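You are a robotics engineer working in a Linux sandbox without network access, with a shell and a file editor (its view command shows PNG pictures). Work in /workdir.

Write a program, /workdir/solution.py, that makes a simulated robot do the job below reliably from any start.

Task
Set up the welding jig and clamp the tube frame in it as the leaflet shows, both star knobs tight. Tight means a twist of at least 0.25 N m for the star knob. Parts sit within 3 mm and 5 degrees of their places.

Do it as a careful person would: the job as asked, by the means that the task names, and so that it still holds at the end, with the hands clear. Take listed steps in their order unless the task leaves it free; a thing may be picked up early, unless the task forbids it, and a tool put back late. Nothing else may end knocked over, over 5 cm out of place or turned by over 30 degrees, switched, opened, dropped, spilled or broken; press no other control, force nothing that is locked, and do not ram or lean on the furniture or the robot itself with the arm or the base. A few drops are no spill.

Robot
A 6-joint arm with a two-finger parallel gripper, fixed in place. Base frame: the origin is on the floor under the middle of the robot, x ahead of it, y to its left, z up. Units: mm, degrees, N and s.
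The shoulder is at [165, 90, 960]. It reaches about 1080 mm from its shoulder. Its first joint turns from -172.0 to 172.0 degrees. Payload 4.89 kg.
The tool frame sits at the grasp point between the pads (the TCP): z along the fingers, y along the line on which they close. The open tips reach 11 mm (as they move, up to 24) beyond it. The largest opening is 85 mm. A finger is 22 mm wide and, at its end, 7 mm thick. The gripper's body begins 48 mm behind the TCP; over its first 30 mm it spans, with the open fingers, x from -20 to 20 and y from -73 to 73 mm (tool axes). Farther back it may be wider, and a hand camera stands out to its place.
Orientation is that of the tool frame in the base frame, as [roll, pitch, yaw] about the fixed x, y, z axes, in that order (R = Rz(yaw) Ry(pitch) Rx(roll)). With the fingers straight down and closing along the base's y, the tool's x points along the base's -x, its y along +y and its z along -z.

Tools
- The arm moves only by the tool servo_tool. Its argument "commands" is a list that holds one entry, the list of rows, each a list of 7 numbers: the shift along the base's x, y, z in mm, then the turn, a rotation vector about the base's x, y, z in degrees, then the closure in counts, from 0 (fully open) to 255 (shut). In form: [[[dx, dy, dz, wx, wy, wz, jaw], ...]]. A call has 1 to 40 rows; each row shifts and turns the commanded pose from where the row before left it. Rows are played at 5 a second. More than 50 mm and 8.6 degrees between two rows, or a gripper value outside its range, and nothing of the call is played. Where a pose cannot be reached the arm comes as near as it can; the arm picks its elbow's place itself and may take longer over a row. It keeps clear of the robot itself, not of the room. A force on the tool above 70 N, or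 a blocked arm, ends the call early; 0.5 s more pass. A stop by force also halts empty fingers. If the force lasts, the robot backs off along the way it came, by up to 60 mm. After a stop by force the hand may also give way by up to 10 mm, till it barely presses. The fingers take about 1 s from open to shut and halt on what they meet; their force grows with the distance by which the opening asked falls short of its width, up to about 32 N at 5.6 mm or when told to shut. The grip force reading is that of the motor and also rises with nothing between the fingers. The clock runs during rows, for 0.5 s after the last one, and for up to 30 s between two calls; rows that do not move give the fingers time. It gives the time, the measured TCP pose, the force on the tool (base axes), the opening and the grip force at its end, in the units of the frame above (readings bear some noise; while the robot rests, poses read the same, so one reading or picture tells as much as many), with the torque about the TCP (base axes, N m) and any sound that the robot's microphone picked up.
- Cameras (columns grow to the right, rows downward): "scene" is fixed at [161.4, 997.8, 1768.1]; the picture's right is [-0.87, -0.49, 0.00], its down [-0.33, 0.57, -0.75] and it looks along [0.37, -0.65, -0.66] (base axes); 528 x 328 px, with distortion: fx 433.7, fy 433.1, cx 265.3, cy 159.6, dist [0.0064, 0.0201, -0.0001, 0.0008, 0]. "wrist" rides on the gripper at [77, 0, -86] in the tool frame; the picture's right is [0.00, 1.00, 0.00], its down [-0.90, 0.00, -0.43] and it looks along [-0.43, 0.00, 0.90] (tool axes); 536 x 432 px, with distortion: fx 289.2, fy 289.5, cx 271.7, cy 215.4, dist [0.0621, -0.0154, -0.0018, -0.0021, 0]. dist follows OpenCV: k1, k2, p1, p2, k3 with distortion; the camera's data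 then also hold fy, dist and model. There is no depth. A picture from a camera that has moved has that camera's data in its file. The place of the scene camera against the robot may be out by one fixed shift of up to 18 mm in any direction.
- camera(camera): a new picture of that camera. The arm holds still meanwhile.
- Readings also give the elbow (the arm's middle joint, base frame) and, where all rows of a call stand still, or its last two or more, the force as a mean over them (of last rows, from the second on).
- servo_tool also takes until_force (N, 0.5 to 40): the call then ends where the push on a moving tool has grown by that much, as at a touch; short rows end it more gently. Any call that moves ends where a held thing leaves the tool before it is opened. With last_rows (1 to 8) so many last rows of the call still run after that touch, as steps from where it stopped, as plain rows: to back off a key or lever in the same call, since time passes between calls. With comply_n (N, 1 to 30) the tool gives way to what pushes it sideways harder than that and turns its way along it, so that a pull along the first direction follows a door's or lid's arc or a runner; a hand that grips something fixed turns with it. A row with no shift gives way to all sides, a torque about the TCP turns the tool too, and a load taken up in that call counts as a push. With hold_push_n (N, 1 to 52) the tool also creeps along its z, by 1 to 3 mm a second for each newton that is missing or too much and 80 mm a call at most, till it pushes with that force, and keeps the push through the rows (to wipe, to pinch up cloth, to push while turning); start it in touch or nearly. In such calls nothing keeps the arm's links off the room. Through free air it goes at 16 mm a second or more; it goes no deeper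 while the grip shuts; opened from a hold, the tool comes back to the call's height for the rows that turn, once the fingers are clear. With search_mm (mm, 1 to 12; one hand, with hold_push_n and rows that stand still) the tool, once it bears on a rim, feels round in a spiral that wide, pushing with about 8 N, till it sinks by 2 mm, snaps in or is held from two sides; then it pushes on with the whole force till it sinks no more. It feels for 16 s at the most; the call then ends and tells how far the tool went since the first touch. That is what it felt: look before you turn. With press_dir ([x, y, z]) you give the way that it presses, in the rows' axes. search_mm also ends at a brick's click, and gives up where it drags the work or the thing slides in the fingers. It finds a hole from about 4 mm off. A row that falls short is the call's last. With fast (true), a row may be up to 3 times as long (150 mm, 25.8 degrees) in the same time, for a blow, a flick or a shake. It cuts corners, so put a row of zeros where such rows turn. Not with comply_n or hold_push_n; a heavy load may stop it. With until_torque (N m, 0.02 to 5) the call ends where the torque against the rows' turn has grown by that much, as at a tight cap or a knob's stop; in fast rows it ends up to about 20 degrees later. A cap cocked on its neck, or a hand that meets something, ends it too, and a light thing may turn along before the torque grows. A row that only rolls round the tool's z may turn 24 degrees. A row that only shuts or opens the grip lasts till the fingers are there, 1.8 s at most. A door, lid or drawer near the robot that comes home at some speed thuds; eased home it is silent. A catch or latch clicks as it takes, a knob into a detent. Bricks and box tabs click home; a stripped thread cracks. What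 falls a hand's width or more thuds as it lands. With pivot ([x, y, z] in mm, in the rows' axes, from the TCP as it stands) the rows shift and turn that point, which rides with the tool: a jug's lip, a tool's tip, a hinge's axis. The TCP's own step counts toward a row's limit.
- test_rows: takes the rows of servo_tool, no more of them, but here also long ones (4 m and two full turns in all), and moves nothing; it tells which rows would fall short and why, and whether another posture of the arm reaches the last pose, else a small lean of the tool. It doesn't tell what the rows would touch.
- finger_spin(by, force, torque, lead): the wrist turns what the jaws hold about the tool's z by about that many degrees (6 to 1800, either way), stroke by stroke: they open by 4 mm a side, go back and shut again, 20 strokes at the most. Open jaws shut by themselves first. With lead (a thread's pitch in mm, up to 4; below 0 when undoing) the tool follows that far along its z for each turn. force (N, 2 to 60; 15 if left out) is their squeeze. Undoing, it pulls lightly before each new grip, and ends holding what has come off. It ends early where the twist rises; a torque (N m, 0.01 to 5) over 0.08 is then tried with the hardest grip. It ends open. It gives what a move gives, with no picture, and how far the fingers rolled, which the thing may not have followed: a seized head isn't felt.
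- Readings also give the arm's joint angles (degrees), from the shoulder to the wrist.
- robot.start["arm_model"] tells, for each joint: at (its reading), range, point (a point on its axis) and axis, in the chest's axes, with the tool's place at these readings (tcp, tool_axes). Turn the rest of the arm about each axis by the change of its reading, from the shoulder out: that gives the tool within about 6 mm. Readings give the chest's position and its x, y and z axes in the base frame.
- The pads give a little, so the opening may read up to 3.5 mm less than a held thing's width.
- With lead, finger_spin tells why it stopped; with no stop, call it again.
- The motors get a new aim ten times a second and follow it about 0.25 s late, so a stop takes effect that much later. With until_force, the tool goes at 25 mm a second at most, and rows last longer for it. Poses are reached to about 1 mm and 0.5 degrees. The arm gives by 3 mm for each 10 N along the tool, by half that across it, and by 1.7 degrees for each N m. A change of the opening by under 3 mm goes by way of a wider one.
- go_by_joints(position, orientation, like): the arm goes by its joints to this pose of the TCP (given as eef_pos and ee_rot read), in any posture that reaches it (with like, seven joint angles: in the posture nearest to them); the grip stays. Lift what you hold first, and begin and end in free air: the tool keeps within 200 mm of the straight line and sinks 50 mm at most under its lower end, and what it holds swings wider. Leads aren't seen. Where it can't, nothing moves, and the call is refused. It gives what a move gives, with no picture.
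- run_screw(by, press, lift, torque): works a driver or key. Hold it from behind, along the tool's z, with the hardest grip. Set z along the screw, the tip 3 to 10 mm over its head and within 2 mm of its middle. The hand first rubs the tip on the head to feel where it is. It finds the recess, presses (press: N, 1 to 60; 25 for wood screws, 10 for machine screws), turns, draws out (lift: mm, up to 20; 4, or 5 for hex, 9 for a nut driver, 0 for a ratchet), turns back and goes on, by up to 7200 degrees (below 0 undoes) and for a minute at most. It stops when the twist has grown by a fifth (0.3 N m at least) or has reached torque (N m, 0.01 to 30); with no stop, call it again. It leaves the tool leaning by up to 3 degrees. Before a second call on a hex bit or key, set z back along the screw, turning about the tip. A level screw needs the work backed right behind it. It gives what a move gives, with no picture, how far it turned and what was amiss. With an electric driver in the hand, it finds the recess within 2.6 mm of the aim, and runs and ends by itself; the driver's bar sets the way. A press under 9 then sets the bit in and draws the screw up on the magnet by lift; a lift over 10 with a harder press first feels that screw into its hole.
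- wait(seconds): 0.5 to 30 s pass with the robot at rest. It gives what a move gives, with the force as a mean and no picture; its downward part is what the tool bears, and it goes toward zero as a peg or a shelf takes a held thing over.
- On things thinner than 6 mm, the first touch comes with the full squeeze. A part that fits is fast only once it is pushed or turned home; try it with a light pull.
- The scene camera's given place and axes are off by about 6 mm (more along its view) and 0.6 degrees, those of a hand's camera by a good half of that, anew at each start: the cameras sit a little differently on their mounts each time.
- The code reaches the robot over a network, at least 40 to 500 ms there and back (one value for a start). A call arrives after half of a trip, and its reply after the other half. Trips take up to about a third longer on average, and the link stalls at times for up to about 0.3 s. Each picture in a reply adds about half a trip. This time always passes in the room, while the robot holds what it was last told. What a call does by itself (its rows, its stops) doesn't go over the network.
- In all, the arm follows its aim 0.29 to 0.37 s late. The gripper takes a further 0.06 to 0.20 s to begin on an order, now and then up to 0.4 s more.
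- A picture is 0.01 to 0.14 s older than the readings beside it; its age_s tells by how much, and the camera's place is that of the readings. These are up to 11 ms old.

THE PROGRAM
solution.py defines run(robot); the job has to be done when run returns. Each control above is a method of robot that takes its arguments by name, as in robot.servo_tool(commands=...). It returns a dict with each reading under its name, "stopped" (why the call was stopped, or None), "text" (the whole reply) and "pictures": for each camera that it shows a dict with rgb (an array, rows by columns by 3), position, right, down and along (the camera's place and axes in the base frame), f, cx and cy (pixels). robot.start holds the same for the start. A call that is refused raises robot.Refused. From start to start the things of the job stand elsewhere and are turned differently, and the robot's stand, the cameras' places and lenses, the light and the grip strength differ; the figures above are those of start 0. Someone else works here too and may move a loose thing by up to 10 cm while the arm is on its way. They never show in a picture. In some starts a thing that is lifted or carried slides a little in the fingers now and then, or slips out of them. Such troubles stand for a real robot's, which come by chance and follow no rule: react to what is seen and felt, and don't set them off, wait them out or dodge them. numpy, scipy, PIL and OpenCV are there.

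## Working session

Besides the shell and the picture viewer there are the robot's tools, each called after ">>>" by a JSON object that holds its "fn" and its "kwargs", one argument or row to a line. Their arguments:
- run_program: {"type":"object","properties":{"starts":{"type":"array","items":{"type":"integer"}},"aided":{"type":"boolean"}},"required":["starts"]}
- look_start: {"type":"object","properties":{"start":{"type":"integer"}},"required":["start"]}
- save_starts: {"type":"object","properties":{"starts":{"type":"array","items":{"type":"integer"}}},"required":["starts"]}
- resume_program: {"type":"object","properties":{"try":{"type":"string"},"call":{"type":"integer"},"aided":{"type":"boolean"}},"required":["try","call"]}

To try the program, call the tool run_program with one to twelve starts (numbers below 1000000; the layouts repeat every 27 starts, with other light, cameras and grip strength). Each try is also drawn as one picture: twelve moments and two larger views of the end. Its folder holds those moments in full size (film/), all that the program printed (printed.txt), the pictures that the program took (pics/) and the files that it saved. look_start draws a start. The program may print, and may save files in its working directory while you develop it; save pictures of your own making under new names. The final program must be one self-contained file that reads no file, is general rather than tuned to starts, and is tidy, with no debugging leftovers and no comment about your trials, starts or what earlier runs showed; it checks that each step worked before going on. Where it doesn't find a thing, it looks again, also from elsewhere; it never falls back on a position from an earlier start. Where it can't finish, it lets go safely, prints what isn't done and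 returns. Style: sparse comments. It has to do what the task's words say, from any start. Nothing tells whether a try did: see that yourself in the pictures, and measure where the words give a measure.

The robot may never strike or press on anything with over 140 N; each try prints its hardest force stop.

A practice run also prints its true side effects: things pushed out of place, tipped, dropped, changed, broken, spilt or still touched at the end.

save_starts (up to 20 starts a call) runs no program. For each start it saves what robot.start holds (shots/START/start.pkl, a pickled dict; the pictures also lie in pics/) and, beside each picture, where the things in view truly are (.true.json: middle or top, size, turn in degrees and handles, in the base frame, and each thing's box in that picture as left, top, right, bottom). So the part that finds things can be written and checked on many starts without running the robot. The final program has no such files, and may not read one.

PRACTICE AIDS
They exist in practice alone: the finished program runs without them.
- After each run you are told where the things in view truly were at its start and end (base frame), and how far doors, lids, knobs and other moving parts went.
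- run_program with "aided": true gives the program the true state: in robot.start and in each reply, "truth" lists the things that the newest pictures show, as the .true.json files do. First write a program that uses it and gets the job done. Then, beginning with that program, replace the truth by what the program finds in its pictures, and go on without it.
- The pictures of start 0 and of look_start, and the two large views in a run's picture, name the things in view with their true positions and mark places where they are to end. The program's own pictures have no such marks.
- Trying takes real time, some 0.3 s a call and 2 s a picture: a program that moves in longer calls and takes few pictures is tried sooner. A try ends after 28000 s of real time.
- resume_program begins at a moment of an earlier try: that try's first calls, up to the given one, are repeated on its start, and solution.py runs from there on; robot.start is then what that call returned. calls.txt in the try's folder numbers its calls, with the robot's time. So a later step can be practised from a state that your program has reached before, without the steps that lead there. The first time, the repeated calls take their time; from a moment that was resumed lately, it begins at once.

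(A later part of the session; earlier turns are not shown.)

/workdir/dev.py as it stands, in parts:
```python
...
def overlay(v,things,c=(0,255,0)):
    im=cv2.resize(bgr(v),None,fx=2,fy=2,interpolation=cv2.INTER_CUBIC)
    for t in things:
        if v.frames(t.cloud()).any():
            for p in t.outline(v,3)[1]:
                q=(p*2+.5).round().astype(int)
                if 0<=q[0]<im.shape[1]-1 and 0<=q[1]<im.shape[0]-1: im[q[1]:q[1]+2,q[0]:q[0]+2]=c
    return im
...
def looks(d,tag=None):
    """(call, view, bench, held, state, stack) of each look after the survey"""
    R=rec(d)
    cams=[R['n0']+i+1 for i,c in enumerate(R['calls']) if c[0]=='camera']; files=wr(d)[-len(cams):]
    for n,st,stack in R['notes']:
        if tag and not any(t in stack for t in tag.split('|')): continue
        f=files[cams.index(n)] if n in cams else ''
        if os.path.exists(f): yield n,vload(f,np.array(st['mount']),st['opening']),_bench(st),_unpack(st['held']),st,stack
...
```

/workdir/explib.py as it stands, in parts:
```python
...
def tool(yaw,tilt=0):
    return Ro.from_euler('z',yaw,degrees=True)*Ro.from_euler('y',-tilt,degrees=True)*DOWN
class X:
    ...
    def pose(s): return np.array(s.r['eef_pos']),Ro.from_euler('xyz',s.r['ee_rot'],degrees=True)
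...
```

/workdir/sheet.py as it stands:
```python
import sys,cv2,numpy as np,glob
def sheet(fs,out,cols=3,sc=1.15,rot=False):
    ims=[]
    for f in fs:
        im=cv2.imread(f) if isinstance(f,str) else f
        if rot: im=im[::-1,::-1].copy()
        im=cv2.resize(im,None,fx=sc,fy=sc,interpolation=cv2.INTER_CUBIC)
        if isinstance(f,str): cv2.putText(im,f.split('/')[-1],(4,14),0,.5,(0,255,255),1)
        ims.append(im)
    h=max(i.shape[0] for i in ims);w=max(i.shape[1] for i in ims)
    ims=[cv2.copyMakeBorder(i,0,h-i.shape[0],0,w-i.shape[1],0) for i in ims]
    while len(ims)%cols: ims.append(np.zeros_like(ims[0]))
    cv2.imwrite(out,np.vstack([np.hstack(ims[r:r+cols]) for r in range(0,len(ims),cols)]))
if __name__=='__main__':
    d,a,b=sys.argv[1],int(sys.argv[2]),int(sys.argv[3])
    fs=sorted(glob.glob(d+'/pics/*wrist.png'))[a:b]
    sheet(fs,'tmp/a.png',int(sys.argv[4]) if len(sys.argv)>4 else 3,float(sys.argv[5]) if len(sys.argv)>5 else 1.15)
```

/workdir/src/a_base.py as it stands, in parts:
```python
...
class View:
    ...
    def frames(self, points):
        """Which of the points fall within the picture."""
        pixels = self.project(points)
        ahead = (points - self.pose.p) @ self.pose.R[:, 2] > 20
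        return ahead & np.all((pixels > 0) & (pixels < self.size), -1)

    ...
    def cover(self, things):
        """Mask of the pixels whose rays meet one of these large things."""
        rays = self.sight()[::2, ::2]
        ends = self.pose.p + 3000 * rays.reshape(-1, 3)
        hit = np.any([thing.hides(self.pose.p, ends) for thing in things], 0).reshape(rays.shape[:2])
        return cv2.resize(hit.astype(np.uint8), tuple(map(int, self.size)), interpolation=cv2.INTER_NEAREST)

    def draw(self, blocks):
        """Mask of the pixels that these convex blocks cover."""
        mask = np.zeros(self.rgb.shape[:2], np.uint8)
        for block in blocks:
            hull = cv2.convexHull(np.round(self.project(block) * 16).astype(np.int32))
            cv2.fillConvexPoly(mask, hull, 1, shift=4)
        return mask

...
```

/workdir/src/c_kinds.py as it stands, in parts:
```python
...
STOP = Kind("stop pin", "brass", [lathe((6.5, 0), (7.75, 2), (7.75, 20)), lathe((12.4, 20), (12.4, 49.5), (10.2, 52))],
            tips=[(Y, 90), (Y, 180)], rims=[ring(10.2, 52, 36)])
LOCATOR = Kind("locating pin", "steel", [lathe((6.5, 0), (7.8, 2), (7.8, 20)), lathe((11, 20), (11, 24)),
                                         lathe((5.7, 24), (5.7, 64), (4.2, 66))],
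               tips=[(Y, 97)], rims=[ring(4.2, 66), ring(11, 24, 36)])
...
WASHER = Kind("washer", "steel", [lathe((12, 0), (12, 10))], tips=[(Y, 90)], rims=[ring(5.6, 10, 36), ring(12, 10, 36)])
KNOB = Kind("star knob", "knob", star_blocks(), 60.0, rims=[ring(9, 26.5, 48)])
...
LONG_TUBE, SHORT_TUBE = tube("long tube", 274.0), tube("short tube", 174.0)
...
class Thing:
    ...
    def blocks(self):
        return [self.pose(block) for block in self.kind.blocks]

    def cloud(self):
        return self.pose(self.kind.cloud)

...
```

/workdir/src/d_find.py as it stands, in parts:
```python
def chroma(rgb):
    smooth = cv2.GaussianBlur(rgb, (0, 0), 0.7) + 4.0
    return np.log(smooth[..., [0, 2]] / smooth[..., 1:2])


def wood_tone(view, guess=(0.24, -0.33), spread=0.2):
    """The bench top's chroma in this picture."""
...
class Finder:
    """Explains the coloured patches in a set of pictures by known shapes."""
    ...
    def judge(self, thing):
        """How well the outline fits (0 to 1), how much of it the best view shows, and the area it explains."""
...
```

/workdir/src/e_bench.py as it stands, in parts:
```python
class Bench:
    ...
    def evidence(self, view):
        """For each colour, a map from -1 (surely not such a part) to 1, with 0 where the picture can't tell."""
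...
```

>>> {"fn": "run_program", "kwargs": {
  "starts": [2,3,4,5,6,7,8,9,10,12,17,22]
}}

```text
start 2: the program ran to its end; ended at 1189 s after 540 calls; force stops 0; side effects: none; picture: runs/012_start2/film.png
truly, at the start (base frame, mm): stop pin middle [585.0, 101.0, 766.0], turned -41.0 degrees; stop pin middle [566.0, -253.0, 766.0], turned 37.0 degrees; stop pin middle [694.0, -432.0, 766.0], turned 149.0 degrees; stop pin middle [1002.0, -266.0, 766.0], turned -162.0 degrees; stop pin middle [875.0, -207.0, 766.0], turned 176.0 degrees; stop pin middle [585.0, -164.0, 766.0], turned 175.0 degrees; long frame tube middle [776.0, 237.0, 752.0], turned 3.0 degrees; short frame tube middle [662.0, 496.0, 752.0], turned 172.0 degrees; locating pin middle [605.0, -458.0, 773.0], turned 102.0 degrees; hinge barrel middle [906.0, -118.0, 751.0], turned 88.0 degrees; bridge clamp middle [759.0, -256.0, 746.0], turned 38.0 degrees; thick washer middle [915.0, -271.0, 745.0], turned 11.0 degrees; long frame tube middle [762.0, 317.0, 752.0], turned -3.0 degrees; short frame tube middle [705.0, 403.0, 752.0], turned 25.0 degrees; locating pin middle [796.0, -364.0, 773.0], turned -88.0 degrees; hinge barrel middle [753.0, -385.0, 751.0], turned 20.0 degrees
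truly, at the end (base frame, mm): stop pin middle [850.0, 100.0, 776.0], turned -38.0 degrees; stop pin middle [700.0, -150.0, 776.0], turned 36.0 degrees; stop pin middle [650.0, 100.0, 776.0], turned -137.0 degrees; stop pin middle [650.0, -100.0, 776.0], turned -146.0 degrees; stop pin middle [850.0, -100.0, 776.0], turned -156.0 degrees; long frame tube middle [825.0, 0.0, 784.0], turned -90.0 degrees; short frame tube middle [750.0, -124.0, 784.0], turned 180.0 degrees; locating pin middle [750.0, -100.0, 783.0], turned 56.0 degrees; hinge barrel middle [751.0, 100.0, 786.0], turned 13.0 degrees; bridge clamp middle [749.0, 50.0, 803.0], turned 90.0 degrees; thick washer middle [751.0, -50.0, 814.0], turned 25.0 degrees; long frame tube middle [675.0, 0.0, 784.0], turned 90.0 degrees; short frame tube middle [751.0, 126.0, 784.0], turned -1.0 degrees; hinge barrel middle [751.0, -99.0, 786.0], turned -26.0 degrees; bridge clamp middle [750.0, -50.0, 803.0], turned -90.0 degrees; star knob middle [750.0, 50.0, 832.0], turned -146.0 degrees
calls 540 cpu 108

start 3: the program ran to its end; ended at 1157 s after 483 calls; force stops 0; side effects: none; picture: runs/012_start3/film.png
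truly, at the start (base frame, mm): stop pin middle [578.0, -461.0, 766.0], turned -143.0 degrees; stop pin middle [580.0, -262.0, 766.0], turned 141.0 degrees; stop pin middle [623.0, -621.0, 766.0], turned 117.0 degrees; stop pin middle [673.0, -358.0, 766.0], turned -11.0 degrees; stop pin middle [559.0, -318.0, 766.0], turned 156.0 degrees; stop pin middle [573.0, -638.0, 766.0], turned 138.0 degrees; long frame tube middle [798.0, 99.0, 752.0], turned 0.0 degrees; short frame tube middle [783.0, 229.0, 752.0], turned 175.0 degrees; locating pin middle [893.0, -594.0, 773.0], turned -86.0 degrees; hinge barrel middle [969.0, -416.0, 751.0], turned 42.0 degrees; bridge clamp middle [721.0, -447.0, 746.0], turned 2.0 degrees; thick washer middle [903.0, -417.0, 745.0], turned -68.0 degrees; long frame tube middle [759.0, 153.0, 752.0], turned 3.0 degrees; short frame tube middle [688.0, 307.0, 752.0], turned 172.0 degrees; locating pin middle [763.0, -581.0, 773.0], turned -127.0 degrees; hinge barrel middle [891.0, -294.0, 751.0], turned -93.0 degrees
truly, at the end (base frame, mm): stop pin middle [700.0, -300.0, 776.0], turned 147.0 degrees; stop pin middle [650.0, -250.0, 776.0], turned 5.0 degrees; stop pin middle [850.0, -250.0, 776.0], turned 171.0 degrees; stop pin middle [650.0, -50.0, 776.0], turned -177.0 degrees; long frame tube middle [825.0, -150.0, 784.0], turned -90.0 degrees; short frame tube middle [750.0, -275.0, 784.0], turned -180.0 degrees; locating pin middle [750.0, -250.0, 783.0], turned -146.0 degrees; hinge barrel middle [749.0, -251.0, 786.0], turned -33.0 degrees; bridge clamp middle [749.0, -200.0, 803.0], turned 90.0 degrees; long frame tube middle [675.0, -151.0, 784.0], turned 90.0 degrees; bridge clamp middle [751.0, -99.0, 803.0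], turned -90.0 degrees; star knob middle [750.0, -200.0, 832.0], turned -55.0 degrees; star knob middle [750.0, -100.0, 832.0], turned -99.0 degrees; leaflet middle [1047.0, -160.0, 873.0], turned -84.0 degrees
calls 483 cpu 109

start 4: the program ran to its end; ended at 403 s after 243 calls; force stops 0; side effects: none; picture: runs/012_start4/film.png
truly, at the start (base frame, mm): stop pin middle [636.0, -259.0, 766.0], turned -66.0 degrees; stop pin middle [570.0, -95.0, 768.0], turned 126.0 degrees; stop pin middle [466.0, -211.0, 766.0], turned -162.0 degrees; stop pin middle [497.0, 90.0, 766.0], turned 177.0 degrees; stop pin middle [889.0, -133.0, 766.0], turned 90.0 degrees; stop pin middle [833.0, -212.0, 766.0], turned 58.0 degrees; long frame tube middle [840.0, 202.0, 752.0], turned -103.0 degrees; short frame tube middle [639.0, 722.0, 752.0], turned 2.0 degrees; locating pin middle [576.0, -313.0, 773.0], turned -135.0 degrees; hinge barrel middle [794.0, -1.0, 751.0], turned 32.0 degrees; bridge clamp middle [621.0, -93.0, 746.0], turned -1.0 degrees; thick washer middle [486.0, -299.0, 745.0], turned -148.0 degrees; long frame tube middle [748.0, 436.0, 752.0], turned 166.0 degrees; short frame tube middle [658.0, 581.0, 752.0], turned 157.0 degrees; locating pin middle [724.0, -220.0, 773.0], turned -25.0 degrees; hinge barrel middle [811.0, -301.0, 751.0], turned 82.0 degrees
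truly, at the end (base frame, mm): stop pin middle [600.0, 50.0, 776.0], turned -50.0 degrees; stop pin middle [550.0, 100.0, 776.0], turned 153.0 degrees; stop pin middle [550.0, 300.0, 776.0], turned -111.0 degrees; stop pin middle [750.0, 299.0, 776.0], turned -169.0 degrees; stop pin middle [750.0, 100.0, 776.0], turned 102.0 degrees; stop pin middle [700.0, 350.0, 776.0], turned 102.0 degrees; long frame tube middle [725.0, 200.0, 784.0], turned -90.0 degrees; short frame tube middle [639.0, 722.0, 752.0], turned 2.0 degrees; locating pin middle [576.0, -313.0, 773.0], turned -135.0 degrees; hinge barrel middle [794.0, -1.0, 751.0], turned 32.0 degrees; bridge clamp middle [621.0, -93.0, 746.0], turned -1.0 degrees; thick washer middle [486.0, -299.0, 745.0], turned -148.0 degrees; long frame tube middle [575.0, 200.0, 784.0], turned 90.0 degrees; short frame tube middle [658.0, 581.0, 752.0], turned 157.0 degrees; locating pin middle [724.0, -220.0, 773.0], turned -25.0 degrees; hinge barrel middle [811.0, -301.0, 751.0], turned 82.0 degrees
~~~~~^^^^^^^^^^^^^^^^^^^^^^^^^^^^^^^^^
  File "solution.py", line 1587, in g
    try: r = f(*a, **k)
             ~^^^^^^^^^
  File "solution.py", line 1354, in inspect
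    raise Trouble(f"the {thing.kind.name} is no longer where it was")
<run_path>.Trouble: the short tube is no longer where it was

calls 243 cpu 65

start 5: the program ran to its end; ended at 1420 s after 704 calls; force stops 0; side effects: none; picture: runs/012_start5/film.png
truly, at the start (base frame, mm): stop pin middle [593.0, -524.0, 766.0], turned 113.0 degrees; stop pin middle [731.0, -254.0, 766.0], turned 9.0 degrees; stop pin middle [737.0, -312.0, 766.0], turned -49.0 degrees; stop pin middle [568.0, -33.0, 766.0], turned 22.0 degrees; stop pin middle [656.0, -573.0, 766.0], turned 77.0 degrees; stop pin middle [708.0, -382.0, 766.0], turned 35.0 degrees; long frame tube middle [706.0, 174.0, 752.0], turned 1.0 degrees; short frame tube middle [715.0, 322.0, 752.0], turned 172.0 degrees; locating pin middle [948.0, -430.0, 773.0], turned -80.0 degrees; hinge barrel middle [889.0, 12.0, 751.0], turned -22.0 degrees; bridge clamp middle [852.0, -342.0, 746.0], turned -13.0 degrees; thick washer middle [777.0, -557.0, 745.0], turned -176.0 degrees; long frame tube middle [837.0, 242.0, 752.0], turned -8.0 degrees; short frame tube middle [696.0, 421.0, 752.0], turned 25.0 degrees; locating pin middle [739.0, -520.0, 750.0], turned 51.0 degrees; hinge barrel middle [583.0, -219.0, 751.0], turned 43.0 degrees
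truly, at the end (base frame, mm): stop pin middle [800.0, 100.0, 776.0], turned 170.0 degrees; stop pin middle [717.0, -344.0, 753.0], turned -26.0 degrees; stop pin middle [850.0, 50.0, 776.0], turned 35.0 degrees; stop pin middle [700.0, -200.0, 776.0], turned 107.0 degrees; long frame tube middle [706.0, 174.0, 752.0], turned 1.0 degrees; short frame tube middle [715.0, 322.0, 752.0], turned 172.0 degrees; locating pin middle [948.0, -430.0, 773.0], turned -80.0 degrees; bridge clamp middle [819.0, -370.0, 746.0], turned -30.0 degrees; thick washer middle [777.0, -557.0, 745.0], turned -176.0 degrees; long frame tube middle [837.0, 242.0, 752.0], turned -8.0 degrees; short frame tube middle [696.0, 421.0, 752.0], turned 25.0 degrees; locating pin middle [739.0, -520.0, 750.0], turned 51.0 degrees; hinge barrel middle [583.0, -219.0, 751.0], turned 43.0 degrees; bridge clamp middle [640.0, -609.0, 746.0], turned 30.0 degrees; thick washer middle [856.0, -525.0, 745.0], turned -113.0 degrees; star knob middle [954.0, 327.0, 753.0], turned 168.0 degrees
"solution.py", line 1458, in mount
    thing = self.choose(kind, first)
  File "solution.py", line 1587, in g
    try: r = f(*a, **k)
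             ~^^^^^^^^^
  File "solution.py", line 1453, in choose
    raise Trouble(f"no {kind.name} can be gripped")
<run_path>.Trouble: no stop pin can be gripped

calls 704 cpu 472

start 6: the program ran to its end; ended at 1199 s after 593 calls; force stops 0; side effects: none; picture: runs/012_start6/film.png
truly, at the start (base frame, mm): stop pin middle [346.0, -491.0, 766.0], turned 95.0 degrees; stop pin middle [121.0, -489.0, 766.0], turned 139.0 degrees; stop pin middle [189.0, -485.0, 766.0], turned -97.0 degrees; stop pin middle [426.0, -541.0, 766.0], turned 134.0 degrees; stop pin middle [469.0, -424.0, 766.0], turned 68.0 degrees; stop pin middle [393.0, -237.0, 766.0], turned -83.0 degrees; long frame tube middle [797.0, -114.0, 752.0], turned -42.0 degrees; short frame tube middle [835.0, 76.0, 752.0], turned 138.0 degrees; locating pin middle [641.0, -576.0, 773.0], turned -68.0 degrees; hinge barrel middle [794.0, -298.0, 751.0], turned -30.0 degrees; bridge clamp middle [251.0, -613.0, 746.0], turned -16.0 degrees; thick washer middle [353.0, -556.0, 745.0], turned -45.0 degrees; long frame tube middle [795.0, -20.0, 752.0], turned -46.0 degrees; short frame tube middle [1026.0, -58.0, 752.0], turned 59.0 degrees; locating pin middle [266.0, -337.0, 773.0], turned 90.0 degrees; hinge barrel middle [412.0, -409.0, 751.0], turned -132.0 degrees
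truly, at the end (base frame, mm): stop pin middle [459.0, -318.0, 776.0], turned 110.0 degrees; stop pin middle [459.0, -247.0, 776.0], turned -162.0 degrees; stop pin middle [601.0, -106.0, 776.0], turned -37.0 degrees; stop pin middle [601.0, -389.0, 776.0], turned 169.0 degrees; stop pin middle [743.0, -248.0, 776.0], turned 98.0 degrees; stop pin middle [743.0, -176.0, 776.0], turned -54.0 degrees; long frame tube middle [654.0, -300.0, 784.0], turned -135.0 degrees; short frame tube middle [690.0, -158.0, 784.0], turned -45.0 degrees; locating pin middle [671.0, -177.0, 783.0], turned 36.0 degrees; hinge barrel middle [671.0, -176.0, 786.0], turned 45.0 degrees; bridge clamp middle [565.0, -283.0, 803.0], turned 45.0 degrees; thick washer middle [636.0, -213.0, 814.0], turned 0.0 degrees; long frame tube middle [547.0, -195.0, 784.0], turned 45.0 degrees; short frame tube middle [513.0, -336.0, 784.0], turned 135.0 degrees; locating pin middle [530.0, -317.0, 783.0], turned 33.0 degrees; hinge barrel middle [530.0, -317.0, 786.0], turned 151.0 degrees
 "solution.py", line 1458, in mount
    thing = self.choose(kind, first)
  File "solution.py", line 1587, in g
    try: r = f(*a, **k)
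             ~^^^^^^^^^
  File "solution.py", line 1441, in choose
    raise Trouble(f"no {kind.name} is to be seen")
<run_path>.Trouble: no star knob is to be seen

calls 593 cpu 106

start 7: the program ran to its end; ended at 348 s after 174 calls; force stops 0; side effects: none; picture: runs/012_start7/film.png
truly, at the start (base frame, mm): stop pin middle [785.0, 31.0, 766.0], turned -151.0 degrees; stop pin middle [453.0, 122.0, 752.0], turned 93.0 degrees; stop pin middle [878.0, 46.0, 766.0], turned 16.0 degrees; stop pin middle [397.0, 227.0, 766.0], turned 169.0 degrees; stop pin middle [639.0, -27.0, 766.0], turned 91.0 degrees; stop pin middle [660.0, 429.0, 766.0], turned 63.0 degrees; long frame tube middle [316.0, 576.0, 752.0], turned -144.0 degrees; short frame tube middle [74.0, 619.0, 752.0], turned -14.0 degrees; locating pin middle [897.0, 291.0, 773.0], turned -166.0 degrees; hinge barrel middle [802.0, 412.0, 751.0], turned 19.0 degrees; bridge clamp middle [682.0, 151.0, 746.0], turned 51.0 degrees; thick washer middle [878.0, 168.0, 745.0], turned 112.0 degrees; long frame tube middle [263.0, 626.0, 752.0], turned 48.0 degrees; short frame tube middle [295.0, 765.0, 752.0], turned -146.0 degrees; locating pin middle [747.0, -30.0, 773.0], turned 16.0 degrees; hinge barrel middle [530.0, 542.0, 751.0], turned 151.0 degrees
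truly, at the end (base frame, mm): stop pin middle [530.0, 248.0, 776.0], turned -121.0 degrees; stop pin middle [594.0, 98.0, 776.0], turned 90.0 degrees; stop pin middle [318.0, 389.0, 776.0], turned 58.0 degrees; stop pin middle [601.0, 389.0, 776.0], turned -176.0 degrees; stop pin middle [389.0, 530.0, 776.0], turned 151.0 degrees; stop pin middle [460.0, 531.0, 776.0], turned 78.0 degrees; long frame tube middle [316.0, 576.0, 752.0], turned -144.0 degrees; short frame tube middle [74.0, 619.0, 752.0], turned -14.0 degrees; locating pin middle [897.0, 291.0, 773.0], turned -166.0 degrees; hinge barrel middle [802.0, 412.0, 751.0], turned 19.0 degrees; bridge clamp middle [682.0, 151.0, 746.0], turned 51.0 degrees; thick washer middle [878.0, 168.0, 745.0], turned 112.0 degrees; long frame tube middle [263.0, 626.0, 752.0], turned 48.0 degrees; short frame tube middle [295.0, 765.0, 752.0], turned -146.0 degrees; locating pin middle [747.0, -30.0, 773.0], turned 16.0 degrees; hinge barrel middle [530.0, 542.0, 751.0], turned 151.0 degrees
ake
    self.grip(thing, plan)
    ~~~~~~~~~^^^^^^^^^^^^^
  File "solution.py", line 1587, in g
    try: r = f(*a, **k)
             ~^^^^^^^^^
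  File "solution.py", line 1385, in grip
    raise Trouble(f"the fingers missed the {thing.kind.name}")
<run_path>.Trouble: the fingers missed the stop pin

calls 174 cpu 63

start 8: the program ran to its end; ended at 2034 s after 991 calls; force stops 0; side effects: none; picture: runs/012_start8/film.png
truly, at the start (base frame, mm): stop pin middle [591.0, -173.0, 766.0], turned 91.0 degrees; stop pin middle [711.0, -571.0, 766.0], turned -41.0 degrees; stop pin middle [841.0, -434.0, 766.0], turned -157.0 degrees; stop pin middle [578.0, -399.0, 766.0], turned 81.0 degrees; stop pin middle [897.0, -315.0, 766.0], turned -132.0 degrees; stop pin middle [616.0, -607.0, 766.0], turned -102.0 degrees; long frame tube middle [833.0, 114.0, 752.0], turned 172.0 degrees; short frame tube middle [699.0, 311.0, 752.0], turned 167.0 degrees; locating pin middle [614.0, -305.0, 773.0], turned 73.0 degrees; hinge barrel middle [850.0, -362.0, 751.0], turned 98.0 degrees; bridge clamp middle [733.0, -408.0, 746.0], turned -2.0 degrees; thick washer middle [832.0, -559.0, 745.0], turned 147.0 degrees; long frame tube middle [725.0, 212.0, 752.0], turned 178.0 degrees; short frame tube middle [716.0, 419.0, 752.0], turned 158.0 degrees; locating pin middle [764.0, -596.0, 773.0], turned 126.0 degrees; hinge barrel middle [656.0, -304.0, 751.0], turned 174.0 degrees
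truly, at the end (base frame, mm): stop pin middle [850.0, 0.0, 776.0], turned 107.0 degrees; stop pin middle [700.0, -250.0, 776.0], turned -25.0 degrees; stop pin middle [650.0, 0.0, 776.0], turned -127.0 degrees; stop pin middle [800.0, 50.0, 776.0], turned 79.0 degrees; stop pin middle [850.0, -200.0, 776.0], turned -132.0 degrees; stop pin middle [650.0, -200.0, 776.0], turned -73.0 degrees; long frame tube middle [675.0, -100.0, 784.0], turned 90.0 degrees; short frame tube middle [750.0, -226.0, 784.0], turned 180.0 degrees; locating pin middle [750.0, 0.0, 783.0], turned 32.0 degrees; hinge barrel middle [749.0, 0.0, 786.0], turned 38.0 degrees; bridge clamp middle [750.0, -151.0, 803.0], turned 90.0 degrees; thick washer middle [751.0, -51.0, 814.0], turned -79.0 degrees; long frame tube middle [825.0, -100.0, 784.0], turned -90.0 degrees; short frame tube middle [750.0, 25.0, 784.0], turned 0.0 degrees; locating pin middle [750.0, -200.0, 783.0], turned 80.0 degrees; hinge barrel middle [750.0, -199.0, 786.0], turned 173.0 degrees
e "solution.py", line 1458, in mount
    thing = self.choose(kind, first)
  File "solution.py", line 1587, in g
    try: r = f(*a, **k)
             ~^^^^^^^^^
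  File "solution.py", line 1453, in choose
    raise Trouble(f"no {kind.name} can be gripped")
<run_path>.Trouble: no washer can be gripped

calls 991 cpu 513

start 9: the program ran to its end; ended at 424 s after 230 calls; force stops 0; side effects: none; picture: runs/012_start9/film.png
truly, at the start (base frame, mm): stop pin middle [803.0, -346.0, 766.0], turned 90.0 degrees; stop pin middle [581.0, -184.0, 766.0], turned 121.0 degrees; stop pin middle [577.0, -472.0, 766.0], turned -138.0 degrees; stop pin middle [825.0, -559.0, 766.0], turned -166.0 degrees; stop pin middle [751.0, -345.0, 766.0], turned -155.0 degrees; stop pin middle [573.0, -333.0, 766.0], turned -22.0 degrees; long frame tube middle [780.0, 145.0, 752.0], turned -3.0 degrees; short frame tube middle [726.0, 276.0, 752.0], turned 179.0 degrees; locating pin middle [717.0, -421.0, 773.0], turned -171.0 degrees; hinge barrel middle [832.0, -441.0, 751.0], turned -13.0 degrees; bridge clamp middle [659.0, -646.0, 746.0], turned 2.0 degrees; thick washer middle [982.0, -97.0, 745.0], turned 29.0 degrees; long frame tube middle [750.0, 200.0, 752.0], turned 1.0 degrees; short frame tube middle [705.0, 382.0, 752.0], turned -49.0 degrees; locating pin middle [917.0, -298.0, 773.0], turned -4.0 degrees; hinge barrel middle [622.0, -309.0, 751.0], turned 146.0 degrees
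truly, at the end (base frame, mm): stop pin middle [850.0, -200.0, 776.0], turned 98.0 degrees; stop pin middle [850.0, 0.0, 776.0], turned 134.0 degrees; stop pin middle [650.0, 0.0, 776.0], turned -154.0 degrees; stop pin middle [650.0, -200.0, 776.0], turned -122.0 degrees; stop pin middle [800.0, 50.0, 776.0], turned -124.0 degrees; stop pin middle [700.0, -250.0, 776.0], turned -20.0 degrees; long frame tube middle [825.0, -100.0, 784.0], turned -90.0 degrees; short frame tube middle [726.0, 276.0, 752.0], turned 179.0 degrees; locating pin middle [717.0, -421.0, 773.0], turned -171.0 degrees; hinge barrel middle [832.0, -441.0, 751.0], turned -13.0 degrees; bridge clamp middle [659.0, -646.0, 746.0], turned 2.0 degrees; thick washer middle [982.0, -97.0, 745.0], turned 29.0 degrees; long frame tube middle [749.0, 246.0, 752.0], turned 1.0 degrees; short frame tube middle [705.0, 382.0, 752.0], turned -49.0 degrees; locating pin middle [917.0, -298.0, 773.0], turned -4.0 degrees; hinge barrel middle [622.0, -309.0, 751.0], turned 146.0 degrees
~~~~~~^^^^^^^^^^^^^^^^^^^^^^^^^^^^^^^^^
  File "solution.py", line 1587, in g
    try: r = f(*a, **k)
             ~^^^^^^^^^
  File "solution.py", line 1354, in inspect
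    raise Trouble(f"the {thing.kind.name} is no longer where it was")
<run_path>.Trouble: the long tube is no longer where it was

calls 230 cpu 89

start 10: the program ran to its end; ended at 407 s after 202 calls; force stops 0; side effects: none; picture: runs/012_start10/film.png
truly, at the start (base frame, mm): stop pin middle [563.0, -376.0, 766.0], turned -86.0 degrees; stop pin middle [960.0, -413.0, 766.0], turned -42.0 degrees; stop pin middle [670.0, -534.0, 766.0], turned -85.0 degrees; stop pin middle [910.0, -583.0, 766.0], turned 120.0 degrees; stop pin middle [587.0, -55.0, 766.0], turned 8.0 degrees; stop pin middle [569.0, -184.0, 766.0], turned 113.0 degrees; long frame tube middle [736.0, 178.0, 752.0], turned -174.0 degrees; short frame tube middle [974.0, 453.0, 752.0], turned -3.0 degrees; locating pin middle [689.0, -248.0, 773.0], turned -36.0 degrees; hinge barrel middle [926.0, -226.0, 751.0], turned -12.0 degrees; bridge clamp middle [729.0, -393.0, 746.0], turned -5.0 degrees; thick washer middle [745.0, -568.0, 745.0], turned 11.0 degrees; long frame tube middle [727.0, 238.0, 752.0], turned 1.0 degrees; short frame tube middle [749.0, 343.0, 752.0], turned 173.0 degrees; locating pin middle [625.0, -552.0, 773.0], turned 86.0 degrees; hinge barrel middle [941.0, -307.0, 751.0], turned 57.0 degrees
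truly, at the end (base frame, mm): stop pin middle [800.0, 100.0, 776.0], turned -40.0 degrees; stop pin middle [650.0, 50.0, 776.0], turned -12.0 degrees; stop pin middle [700.0, -200.0, 776.0], turned -86.0 degrees; stop pin middle [650.0, -150.0, 776.0], turned 150.0 degrees; stop pin middle [850.0, 50.0, 776.0], turned 23.0 degrees; stop pin middle [850.0, -150.0, 776.0], turned 128.0 degrees; long frame tube middle [736.0, 178.0, 752.0], turned -174.0 degrees; short frame tube middle [974.0, 453.0, 752.0], turned -3.0 degrees; locating pin middle [689.0, -248.0, 773.0], turned -36.0 degrees; hinge barrel middle [926.0, -226.0, 751.0], turned -12.0 degrees; bridge clamp middle [729.0, -393.0, 746.0], turned -5.0 degrees; thick washer middle [745.0, -568.0, 745.0], turned 11.0 degrees; long frame tube middle [727.0, 238.0, 752.0], turned 1.0 degrees; short frame tube middle [749.0, 343.0, 752.0], turned 173.0 degrees; locating pin middle [625.0, -552.0, 773.0], turned 86.0 degrees; hinge barrel middle [941.0, -307.0, 751.0], turned 57.0 degrees
~~~~~~^^^^^^^^^^^^^^^^^^^^^^^^^^^^^^^^^
  File "solution.py", line 1587, in g
    try: r = f(*a, **k)
             ~^^^^^^^^^
  File "solution.py", line 1354, in inspect
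    raise Trouble(f"the {thing.kind.name} is no longer where it was")
<run_path>.Trouble: the long tube is no longer where it was

calls 202 cpu 139

start 12: the program ran to its end; ended at 562 s after 288 calls; force stops 0; side effects: none; picture: runs/012_start12/film.png
truly, at the start (base frame, mm): stop pin middle [931.0, -286.0, 766.0], turned 7.0 degrees; stop pin middle [617.0, -4.0, 766.0], turned 132.0 degrees; stop pin middle [687.0, -461.0, 766.0], turned 173.0 degrees; stop pin middle [944.0, -147.0, 766.0], turned 113.0 degrees; stop pin middle [867.0, -360.0, 766.0], turned 87.0 degrees; stop pin middle [797.0, -397.0, 766.0], turned 10.0 degrees; long frame tube middle [987.0, 172.0, 752.0], turned 81.0 degrees; short frame tube middle [753.0, 293.0, 752.0], turned -8.0 degrees; locating pin middle [690.0, -402.0, 773.0], turned -177.0 degrees; hinge barrel middle [698.0, -142.0, 751.0], turned -3.0 degrees; bridge clamp middle [811.0, -165.0, 746.0], turned -97.0 degrees; thick washer middle [765.0, -480.0, 745.0], turned 176.0 degrees; long frame tube middle [772.0, 392.0, 752.0], turned -10.0 degrees; short frame tube middle [741.0, 546.0, 752.0], turned -64.0 degrees; locating pin middle [796.0, -266.0, 773.0], turned -90.0 degrees; hinge barrel middle [1015.0, -173.0, 751.0], turned 47.0 degrees
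truly, at the end (base frame, mm): stop pin middle [700.0, -51.0, 776.0], turned 35.0 degrees; stop pin middle [900.0, 150.0, 776.0], turned 147.0 degrees; stop pin middle [700.0, 150.0, 776.0], turned -143.0 degrees; stop pin middle [900.0, -50.0, 776.0], turned 112.0 degrees; stop pin middle [850.0, 200.0, 776.0], turned 119.0 degrees; stop pin middle [750.0, -100.0, 776.0], turned 40.0 degrees; long frame tube middle [724.0, 49.0, 784.0], turned 90.0 degrees; short frame tube middle [800.0, 175.0, 784.0], turned 0.0 degrees; locating pin middle [690.0, -402.0, 773.0], turned -177.0 degrees; hinge barrel middle [698.0, -142.0, 751.0], turned -3.0 degrees; bridge clamp middle [811.0, -165.0, 746.0], turned -97.0 degrees; thick washer middle [765.0, -480.0, 745.0], turned 176.0 degrees; long frame tube middle [875.0, 50.0, 784.0], turned -90.0 degrees; short frame tube middle [741.0, 546.0, 752.0], turned -64.0 degrees; locating pin middle [796.0, -266.0, 773.0], turned -90.0 degrees; hinge barrel middle [1015.0, -173.0, 751.0], turned 47.0 degrees
~~~~~^^^^^^^^^^^^^^^^^^^^^^^^^^^^^^^^^
  File "solution.py", line 1587, in g
    try: r = f(*a, **k)
             ~^^^^^^^^^
  File "solution.py", line 1354, in inspect
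    raise Trouble(f"the {thing.kind.name} is no longer where it was")
<run_path>.Trouble: the short tube is no longer where it was

calls 288 cpu 64

start 17: the program ran to its end; ended at 1639 s after 648 calls; force stops 0; side effects: none; picture: runs/012_start17/film.png
truly, at the start (base frame, mm): stop pin middle [600.0, -100.0, 766.0], turned -124.0 degrees; stop pin middle [1004.0, -350.0, 766.0], turned 77.0 degrees; stop pin middle [590.0, -155.0, 766.0], turned 119.0 degrees; stop pin middle [642.0, -550.0, 766.0], turned 29.0 degrees; stop pin middle [945.0, -407.0, 766.0], turned -131.0 degrees; stop pin middle [942.0, -333.0, 766.0], turned -10.0 degrees; long frame tube middle [740.0, 177.0, 752.0], turned -5.0 degrees; short frame tube middle [695.0, 237.0, 752.0], turned -180.0 degrees; locating pin middle [754.0, -283.0, 750.0], turned -9.0 degrees; hinge barrel middle [573.0, -241.0, 751.0], turned -14.0 degrees; bridge clamp middle [721.0, -486.0, 746.0], turned -10.0 degrees; thick washer middle [570.0, -330.0, 745.0], turned 84.0 degrees; long frame tube middle [955.0, 359.0, 752.0], turned 135.0 degrees; short frame tube middle [570.0, 207.0, 752.0], turned 91.0 degrees; locating pin middle [732.0, -320.0, 773.0], turned 34.0 degrees; hinge barrel middle [873.0, -336.0, 751.0], turned -1.0 degrees
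truly, at the end (base frame, mm): stop pin middle [650.0, -150.0, 776.0], turned 14.0 degrees; stop pin middle [850.0, -150.0, 776.0], turned 132.0 degrees; stop pin middle [650.0, 50.0, 776.0], turned -102.0 degrees; stop pin middle [700.0, -200.0, 776.0], turned 20.0 degrees; long frame tube middle [825.0, -51.0, 784.0], turned -90.0 degrees; short frame tube middle [750.0, -175.0, 784.0], turned 180.0 degrees; locating pin middle [750.0, -150.0, 783.0], turned -102.0 degrees; bridge clamp middle [749.0, -100.0, 803.0], turned 90.0 degrees; thick washer middle [750.0, -100.0, 814.0], turned 89.0 degrees; long frame tube middle [674.0, -50.0, 784.0], turned 90.0 degrees; hinge barrel middle [749.0, -150.0, 786.0], turned -59.0 degrees; bridge clamp middle [750.0, -1.0, 803.0], turned 90.0 degrees; star knob middle [750.0, 0.0, 832.0], turned 80.0 degrees; star knob middle [750.0, -100.0, 832.0], turned 78.0 degrees; leaflet middle [1111.0, -64.0, 873.0], turned -81.0 degrees
calls 648 cpu 203

start 22: the program ran to its end; ended at 583 s after 294 calls; force stops 0; side effects: none; picture: runs/012_start22/film.png
truly, at the start (base frame, mm): stop pin middle [733.0, 203.0, 766.0], turned -15.0 degrees; stop pin middle [665.0, -2.0, 752.0], turned -138.0 degrees; stop pin middle [812.0, 130.0, 766.0], turned 74.0 degrees; stop pin middle [779.0, 21.0, 766.0], turned -152.0 degrees; stop pin middle [566.0, 531.0, 766.0], turned 86.0 degrees; stop pin middle [337.0, 202.0, 766.0], turned 176.0 degrees; long frame tube middle [242.0, 569.0, 752.0], turned 34.0 degrees; short frame tube middle [78.0, 610.0, 752.0], turned 30.0 degrees; locating pin middle [539.0, -21.0, 773.0], turned -75.0 degrees; hinge barrel middle [432.0, 166.0, 751.0], turned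 -107.0 degrees; bridge clamp middle [663.0, 183.0, 746.0], turned 57.0 degrees; thick washer middle [632.0, 363.0, 745.0], turned 165.0 degrees; long frame tube middle [162.0, 601.0, 752.0], turned 44.0 degrees; short frame tube middle [-30.0, 716.0, 752.0], turned 22.0 degrees; locating pin middle [723.0, -12.0, 773.0], turned -30.0 degrees; hinge barrel middle [690.0, 23.0, 751.0], turned -44.0 degrees
truly, at the end (base frame, mm): stop pin middle [531.0, 389.0, 776.0], turned 16.0 degrees; stop pin middle [389.0, 247.0, 776.0], turned 153.0 degrees; stop pin middle [318.0, 531.0, 776.0], turned 122.0 degrees; stop pin middle [459.0, 248.0, 776.0], turned -122.0 degrees; stop pin middle [389.0, 531.0, 776.0], turned 101.0 degrees; stop pin middle [247.0, 389.0, 776.0], turned -153.0 degrees; long frame tube middle [336.0, 335.0, 784.0], turned 135.0 degrees; short frame tube middle [78.0, 610.0, 752.0], turned 30.0 degrees; locating pin middle [539.0, -21.0, 773.0], turned -75.0 degrees; hinge barrel middle [432.0, 166.0, 751.0], turned -107.0 degrees; bridge clamp middle [663.0, 183.0, 746.0], turned 57.0 degrees; thick washer middle [632.0, 363.0, 745.0], turned 165.0 degrees; long frame tube middle [442.0, 443.0, 784.0], turned -45.0 degrees; short frame tube middle [-30.0, 716.0, 752.0], turned 22.0 degrees; locating pin middle [723.0, -12.0, 773.0], turned -30.0 degrees; hinge barrel middle [680.0, 283.0, 751.0], turned 76.0 degrees
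~~~~~^^^^^^^^^^^^^^^^^^^^^^^^^^^^^^^^^
  File "solution.py", line 1587, in g
    try: r = f(*a, **k)
             ~^^^^^^^^^
  File "solution.py", line 1354, in inspect
    raise Trouble(f"the {thing.kind.name} is no longer where it was")
<run_path>.Trouble: the short tube is no longer where it was

calls 294 cpu 94
```

```bash
cd /workdir && cat > summ.py <<'E'
import sys,glob,re
for d in sorted(glob.glob(f'runs/{sys.argv[1]}_start*'),key=lambda s:int(s.split('start')[1])):
    if len(sys.argv)>2 and d.split('start')[1] not in sys.argv[2:]: continue
    out=[];last='';kind=''
    for l in open(d+'/log.txt'):
        n,_,r=l.strip().partition(' ')
        if r.startswith('> mount'): kind=r[8:].split(' [')[0]
        if r.startswith('! '):
            m=r.split(' ',2)[2][:60].replace('the ','').replace('arm stopped on its way: stopped in ','')
            if (n,m)!=last: out.append(f'{n}!{m}'); last=(n,m)
        elif r.startswith('< observe') and r!='< observe []': out.append(f'{n}+'+re.sub(r'\.\d+','',r[11:-1]).replace(', ',',')[:90]) if int(n)>60 or r.count('@')<15 else out.append(f'found {r.count("@")}')
        elif r.startswith('> shift'): out.append(f'{n}shift '+r[8:].split('@')[0])
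        elif 'search_mm' in r: out.append(f'{n}srch {kind[:6]}')
        elif r.startswith('< lower') and abs(float(r[8:])-(7.6 if kind=='star knob' else 0))>2.6 and not out[-1].startswith('xx'): out.append(f'{n}low{float(r[8:]):.0f}')
    print(d.split('/')[1],' | '.join(out[:40]))
E
python summ.py 012
```

```text
012_start2 found 20 | 107low18 | 108srch stop p | 130low19 | 131srch stop p | 395low14 | 396srch bridge | 421low14 | 422srch bridge | 463shift star knob | 475low0 | 502shift star knob | 516low-0
012_start3 found 20
012_start4 found 21 | 198+long tube@[744,436,752] | 198!long tube is no longer where it was | 235+short tube@[658,580,752] | 235!short tube is no longer where it was | 237+short tube@[658,580,752] | 237!short tube is no longer where it was | 239+short tube@[658,579,752] | 239!short tube is no longer where it was | 241+short tube@[658,580,752] | 241!short tube is no longer where it was | 243+short tube@[658,580,752] | 243!short tube is no longer where it was
012_start5 found 20 | 71!row 8: held thing | 74+stop pin@[716,-343,752]ax[-0,-0,0] | 155shift bridge clamp | 173shift bridge clamp | 190shift bridge clamp | 204shift bridge clamp | 225shift bridge clamp | 243shift bridge clamp | 265!no stop pin can be gripped | 265shift bridge clamp | 284shift bridge clamp | 305shift bridge clamp | 327shift bridge clamp | 343shift bridge clamp | 358shift bridge clamp | 373!no stop pin can be gripped | 373shift bridge clamp | 391shift bridge clamp | 410shift bridge clamp | 429shift bridge clamp | 447shift bridge clamp | 465shift bridge clamp | 487!no stop pin can be gripped | 487shift bridge clamp | 505shift bridge clamp | 525shift bridge clamp | 540shift bridge clamp | 557shift bridge clamp | 574shift bridge clamp | 591!no stop pin can be gripped | 591shift bridge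 clamp | 609shift bridge clamp | 628shift bridge clamp | 647shift bridge clamp | 665shift bridge clamp | 684shift bridge clamp | 704!no stop pin can be gripped
012_start6 found 20 | 61low18 | 62srch stop p | 75!row 7: held thing | 79+stop pin@[424,-540,766] | 133low17 | 134srch stop p | 300shift short tube | 304+short tube@[964,-113,752] | 304!short tube is no longer where it was | 320low4 | 352low19 | 353srch locati | 510!no star knob is to be seen | 593!no star knob is to be seen
012_start7 found 20 | 130shift stop pin | 141low24 | 144shift stop pin | 146+stop pin@[642,97,752]ax[-1,-0,0] | 146!stop pin is no longer where it was | 146shift stop pin | 153!fingers missed stop pin | 153shift stop pin | 160!fingers missed stop pin | 160shift stop pin | 167!fingers missed stop pin | 167shift stop pin | 174!fingers missed stop pin
012_start8 found 20 | 54low17 | 55srch stop p | 116low18 | 117srch stop p | 404low14 | 405srch bridge | 454shift star knob | 475shift star knob | 496shift star knob | 513shift star knob | 532shift star knob | 548shift star knob | 566!no washer can be gripped | 566shift star knob | 581shift star knob | 599shift star knob | 616shift star knob | 633shift star knob | 649shift star knob | 667!no washer can be gripped | 667shift star knob | 685shift star knob | 702shift star knob | 722shift star knob | 739shift star knob | 757shift star knob | 777!no washer can be gripped | 777shift star knob | 794shift star knob | 811shift star knob | 831shift star knob | 851shift star knob | 867shift star knob | 886!no washer can be gripped | 886shift star knob | 906shift star knob | 924shift star knob | 941shift star knob | 960shift star knob
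012_start9 found 20 | 66!row 9: held thing | 70+stop pin@[800,-347,766] | 122low21 | 123srch stop p | 218!row 9: held thing | 221+long tube@[744,247,752] | 221shift long tube | 224+long tube@[754,245,752] | 224!long tube is no longer where it was | 224shift long tube | 226+long tube@[753,245,752] | 226!long tube is no longer where it was | 226shift long tube | 228+long tube@[753,245,752] | 228!long tube is no longer where it was | 228shift long tube | 230+long tube@[753,245,752] | 230!long tube is no longer where it was
012_start10 found 21 | 76!stop pin is no longer where it was | 78+stop pin@[565,-376,766] | 80!stop pin is no longer where it was | 82+stop pin@[566,-376,766] | 84!stop pin is no longer where it was | 86+stop pin@[565,-376,766] | 154!long tube is no longer where it was | 164+long tube@[726,238,753] | 166!long tube is no longer where it was | 176+long tube@[727,238,753] | 178!long tube is no longer where it was | 188+long tube@[726,238,753] | 190!long tube is no longer where it was | 200+long tube@[727,238,753] | 202!long tube is no longer where it was
012_start12 found 20 | 81low18 | 82srch stop p | 143low18 | 144srch stop p | 280+short tube@[742,543,752] | 280!short tube is no longer where it was | 282+short tube@[742,544,752] | 282!short tube is no longer where it was | 284+short tube@[742,544,752] | 284!short tube is no longer where it was | 286+short tube@[742,544,752] | 286!short tube is no longer where it was | 288+short tube@[742,544,752] | 288!short tube is no longer where it was
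012_start17 found 20 | 210shift long tube | 357shift locating pin | 369!fingers missed locating pin | 369shift locating pin | 381!fingers missed locating pin | 381shift locating pin | 383+locating pin@[762,-288,750]ax[-0,-0,-0],locating pin@[688,-424,750]ax[-0,-0,-0] | 383!locating pin is no longer where it was | 383shift bridge clamp | 403shift bridge clamp | 426shift locating pin | 525low30 | 526srch bridge | 551low14 | 552srch bridge | 594low17 | 595srch washer
012_start22 found 20 | 138shift hinge barrel | 158shift stop pin | 178shift stop pin | 252+long tube@[239,567,752] | 252!long tube is no longer where it was | 286+short tube@[76,608,752] | 286!short tube is no longer where it was | 288+short tube@[75,608,752] | 288!short tube is no longer where it was | 290+short tube@[76,608,752] | 290!short tube is no longer where it was | 292+short tube@[76,608,752] | 292!short tube is no longer where it was | 294+short tube@[76,608,752] | 294!short tube is no longer where it was
```

```bash
cd /workdir && cat >> dev.py <<'E'
def at(d,n):
    for x in looks(d):
        if x[0]==n: return x
def evid(B,v,c):
    m=B.evidence(v)[c]; return cv2.cvtColor(((m+1)*127).astype(np.uint8),cv2.COLOR_GRAY2BGR)
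def half(im): return cv2.resize(im,None,fx=.5,fy=.5,interpolation=cv2.INTER_AREA)
E
rm tmp/a.png; python - <<'E'
from dev import *
ims=[];ev=[]
for d,n,k in (('012_start4',235,SHORT_TUBE),('012_start12',280,SHORT_TUBE),('012_start10',154,LONG_TUBE),('012_start10',76,STOP)):
    n,v,B,held,st,stack=at(d,n); t=min((t for t in B.loose if t.kind is k),key=lambda t:np.linalg.norm(t.centre-v.tool.p))
    F=Finder(B,[v]); print(d,F.judge(t),B.wood,wood_tone(v,B.wood,.08))
    ims.append(half(overlay(v,[t]))); ev.append(evid(B,v,k.colour))
sheet(ims+ev,'tmp/a.png',4,0.85)
E
```

```text
012_start4 (np.float64(0.8421052631578947), np.float64(0.9851851851851852), np.float64(3491.0)) [ 0.25547016 -0.3278846 ] [ 0.2506626  -0.31426793]
012_start12 (np.float64(0.8208955223880597), np.float64(1.0), np.float64(3465.0)) [ 0.21456005 -0.2609852 ] [ 0.21006694 -0.25987878]
012_start10 (np.float64(0.8954248366013072), np.float64(0.95625), np.float64(5679.652816057205)) [ 0.16371056 -0.2584517 ] [ 0.16907212 -0.2496337 ]
012_start10 (np.float64(0.36065573770491804), np.float64(0.9838709677419355), np.float64(1276.3642964363098)) [ 0.16371056 -0.2584517 ] [ 0.16846965 -0.26473725]
```

View /workdir/tmp/a.png

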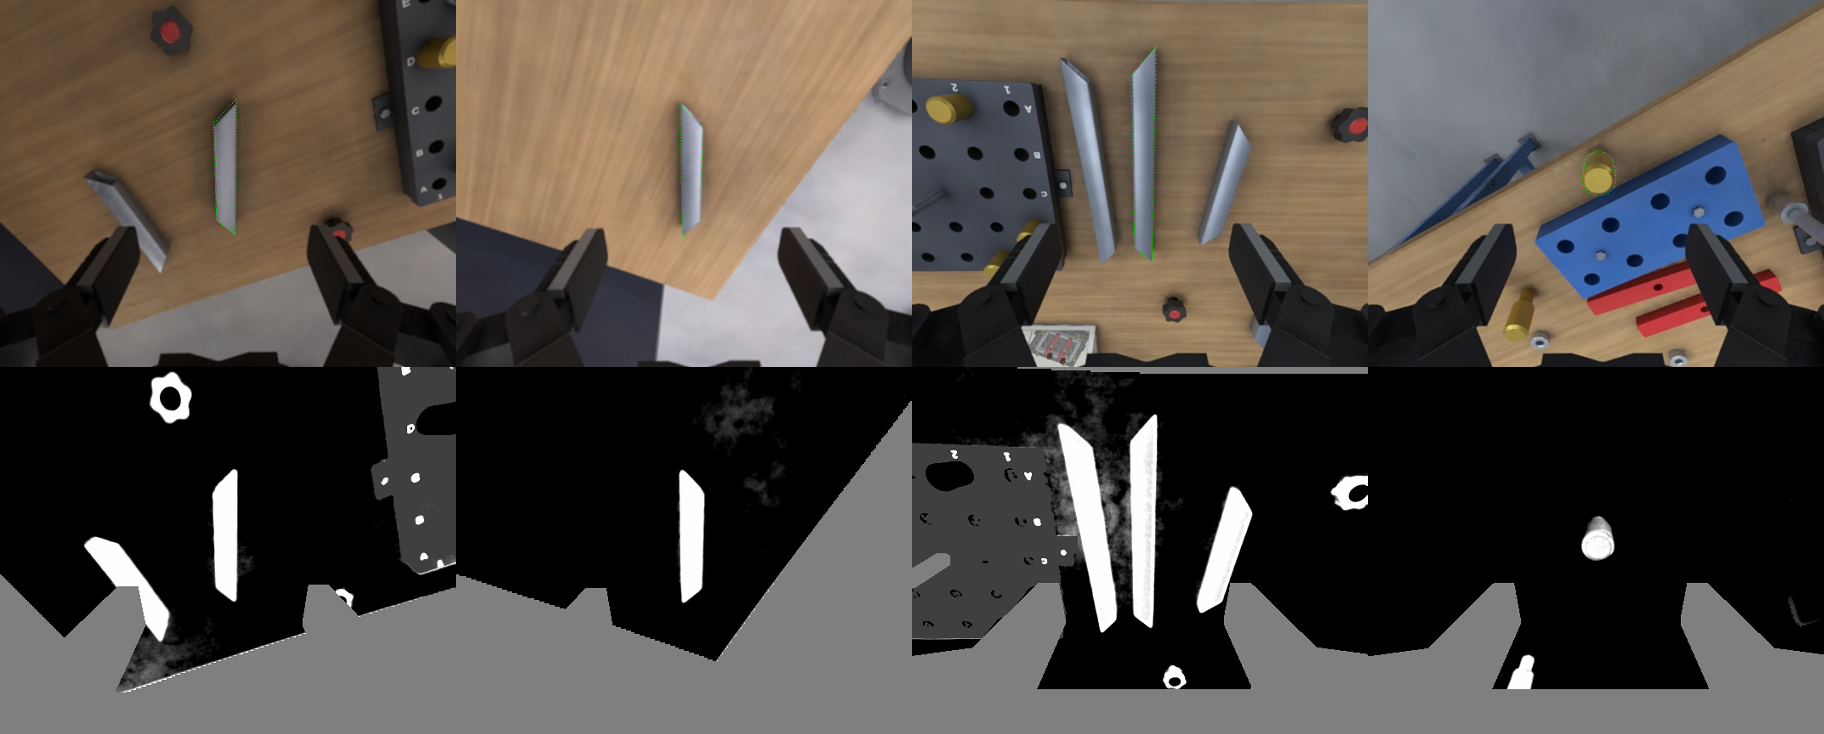

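```bash
cd /workdir && cat > t13.py <<'E'
from dev import *
import sys
for d in sorted(glob.glob('runs/012_*'))+['runs/011_start0','runs/011_start1']:
    d=d[5:]; S={}
    for i,(n,v,B,held,st,stack) in enumerate(looks(d,'inspect')):
        if i>13: break
        c=chroma(v.rgb); w=wood_tone(v,B.wood,.08)
        for t in B.loose+[B.rack]:
            if t.kind in (KNOB,LOCATOR,WASHER) or not v.frames(t.cloud()).all() or np.linalg.norm(t.centre-v.pose.p)>330: continue
            m=cv2.erode(v.draw(t.blocks()),np.ones((5,5)))*v.clear>0
            S.setdefault(t.kind.colour,[]).append(c[m]-w)
        m=cv2.erode(v.cover([B.plate]),np.ones((15,15)))*v.clear>0
        S.setdefault('plate',[]).append(c[m]-w)
    S={k:np.vstack(x) for k,x in S.items()}; f=lambda k,j,*q: '/'.join(f'{np.percentile(S[k][:,j],p):.2f}' for p in q) if k in S else '-'
    print(d[4:],'wood',B.wood.round(2),'plate',f('plate',0,50),f('plate',1,50),'brass b',f('brass',1,50,90),'r',f('brass',0,10,90),'red',f('red',0,10,50),'steel',f('steel',0,50),f('steel',1,10,50,90),'rust',f('rust',0,50),f('rust',1,50))
E
timeout 500 python -u t13.py
```

```text
start10 wood [ 0.16 -0.26] plate -0.24 0.38 brass b -0.43/-0.33 r -0.05/0.14 red 0.86/0.92 steel -0.24 0.34/0.36/0.37 rust 0.11 0.06
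start12 wood [ 0.21 -0.26] plate -0.22 0.36 brass b -0.43/-0.36 r -0.05/0.14 red 0.85/0.93 steel -0.23 0.27/0.34/0.36 rust 0.13 0.03
start17 wood [ 0.23 -0.31] plate -0.23 0.37 brass b -0.46/-0.39 r -0.05/0.14 red - steel -0.24 0.35/0.36/0.38 rust 0.08 0.07
start2 wood [ 0.21 -0.28] plate -0.22 0.37 brass b -0.41/-0.33 r -0.05/0.08 red 0.88/0.92 steel -0.23 0.33/0.36/0.38 rust 0.06 0.09
start22 wood [ 0.2  -0.33] plate -0.24 0.38 brass b -0.44/-0.39 r -0.06/0.05 red 0.88/0.94 steel -0.24 0.32/0.36/0.38 rust 0.01 0.12
start3 wood [ 0.21 -0.36] plate -0.24 0.37 brass b -0.43/-0.35 r -0.05/0.06 red 0.67/0.88 steel -0.24 0.29/0.37/0.38 rust - -
start4 wood [ 0.26 -0.33] plate -0.24 0.37 brass b -0.44/-0.20 r -0.13/0.05 red 0.80/0.87 steel -0.25 0.35/0.37/0.38 rust 0.07 0.05
start5 wood [ 0.25 -0.33] plate -0.23 0.38 brass b -0.45/-0.36 r -0.06/0.08 red 0.60/0.72 steel - - rust 0.05 0.08
start6 wood [ 0.2  -0.31] plate -0.24 0.38 brass b -0.43/-0.38 r -0.06/0.06 red 0.84/0.91 steel -0.24 0.35/0.36/0.37 rust 0.04 0.10Traceback (most recent call last):
  File "/workdir/t13.py", line 9, in <module>
    if t.kind in (KNOB,LOCATOR,WASHER) or not v.frames(t.cloud()).all() or np.linalg.norm(t.centre-v.pose.p)>330: continue
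       ^^^^^^
AttributeError: 'NoneType' object has no attribute 'kind'
```

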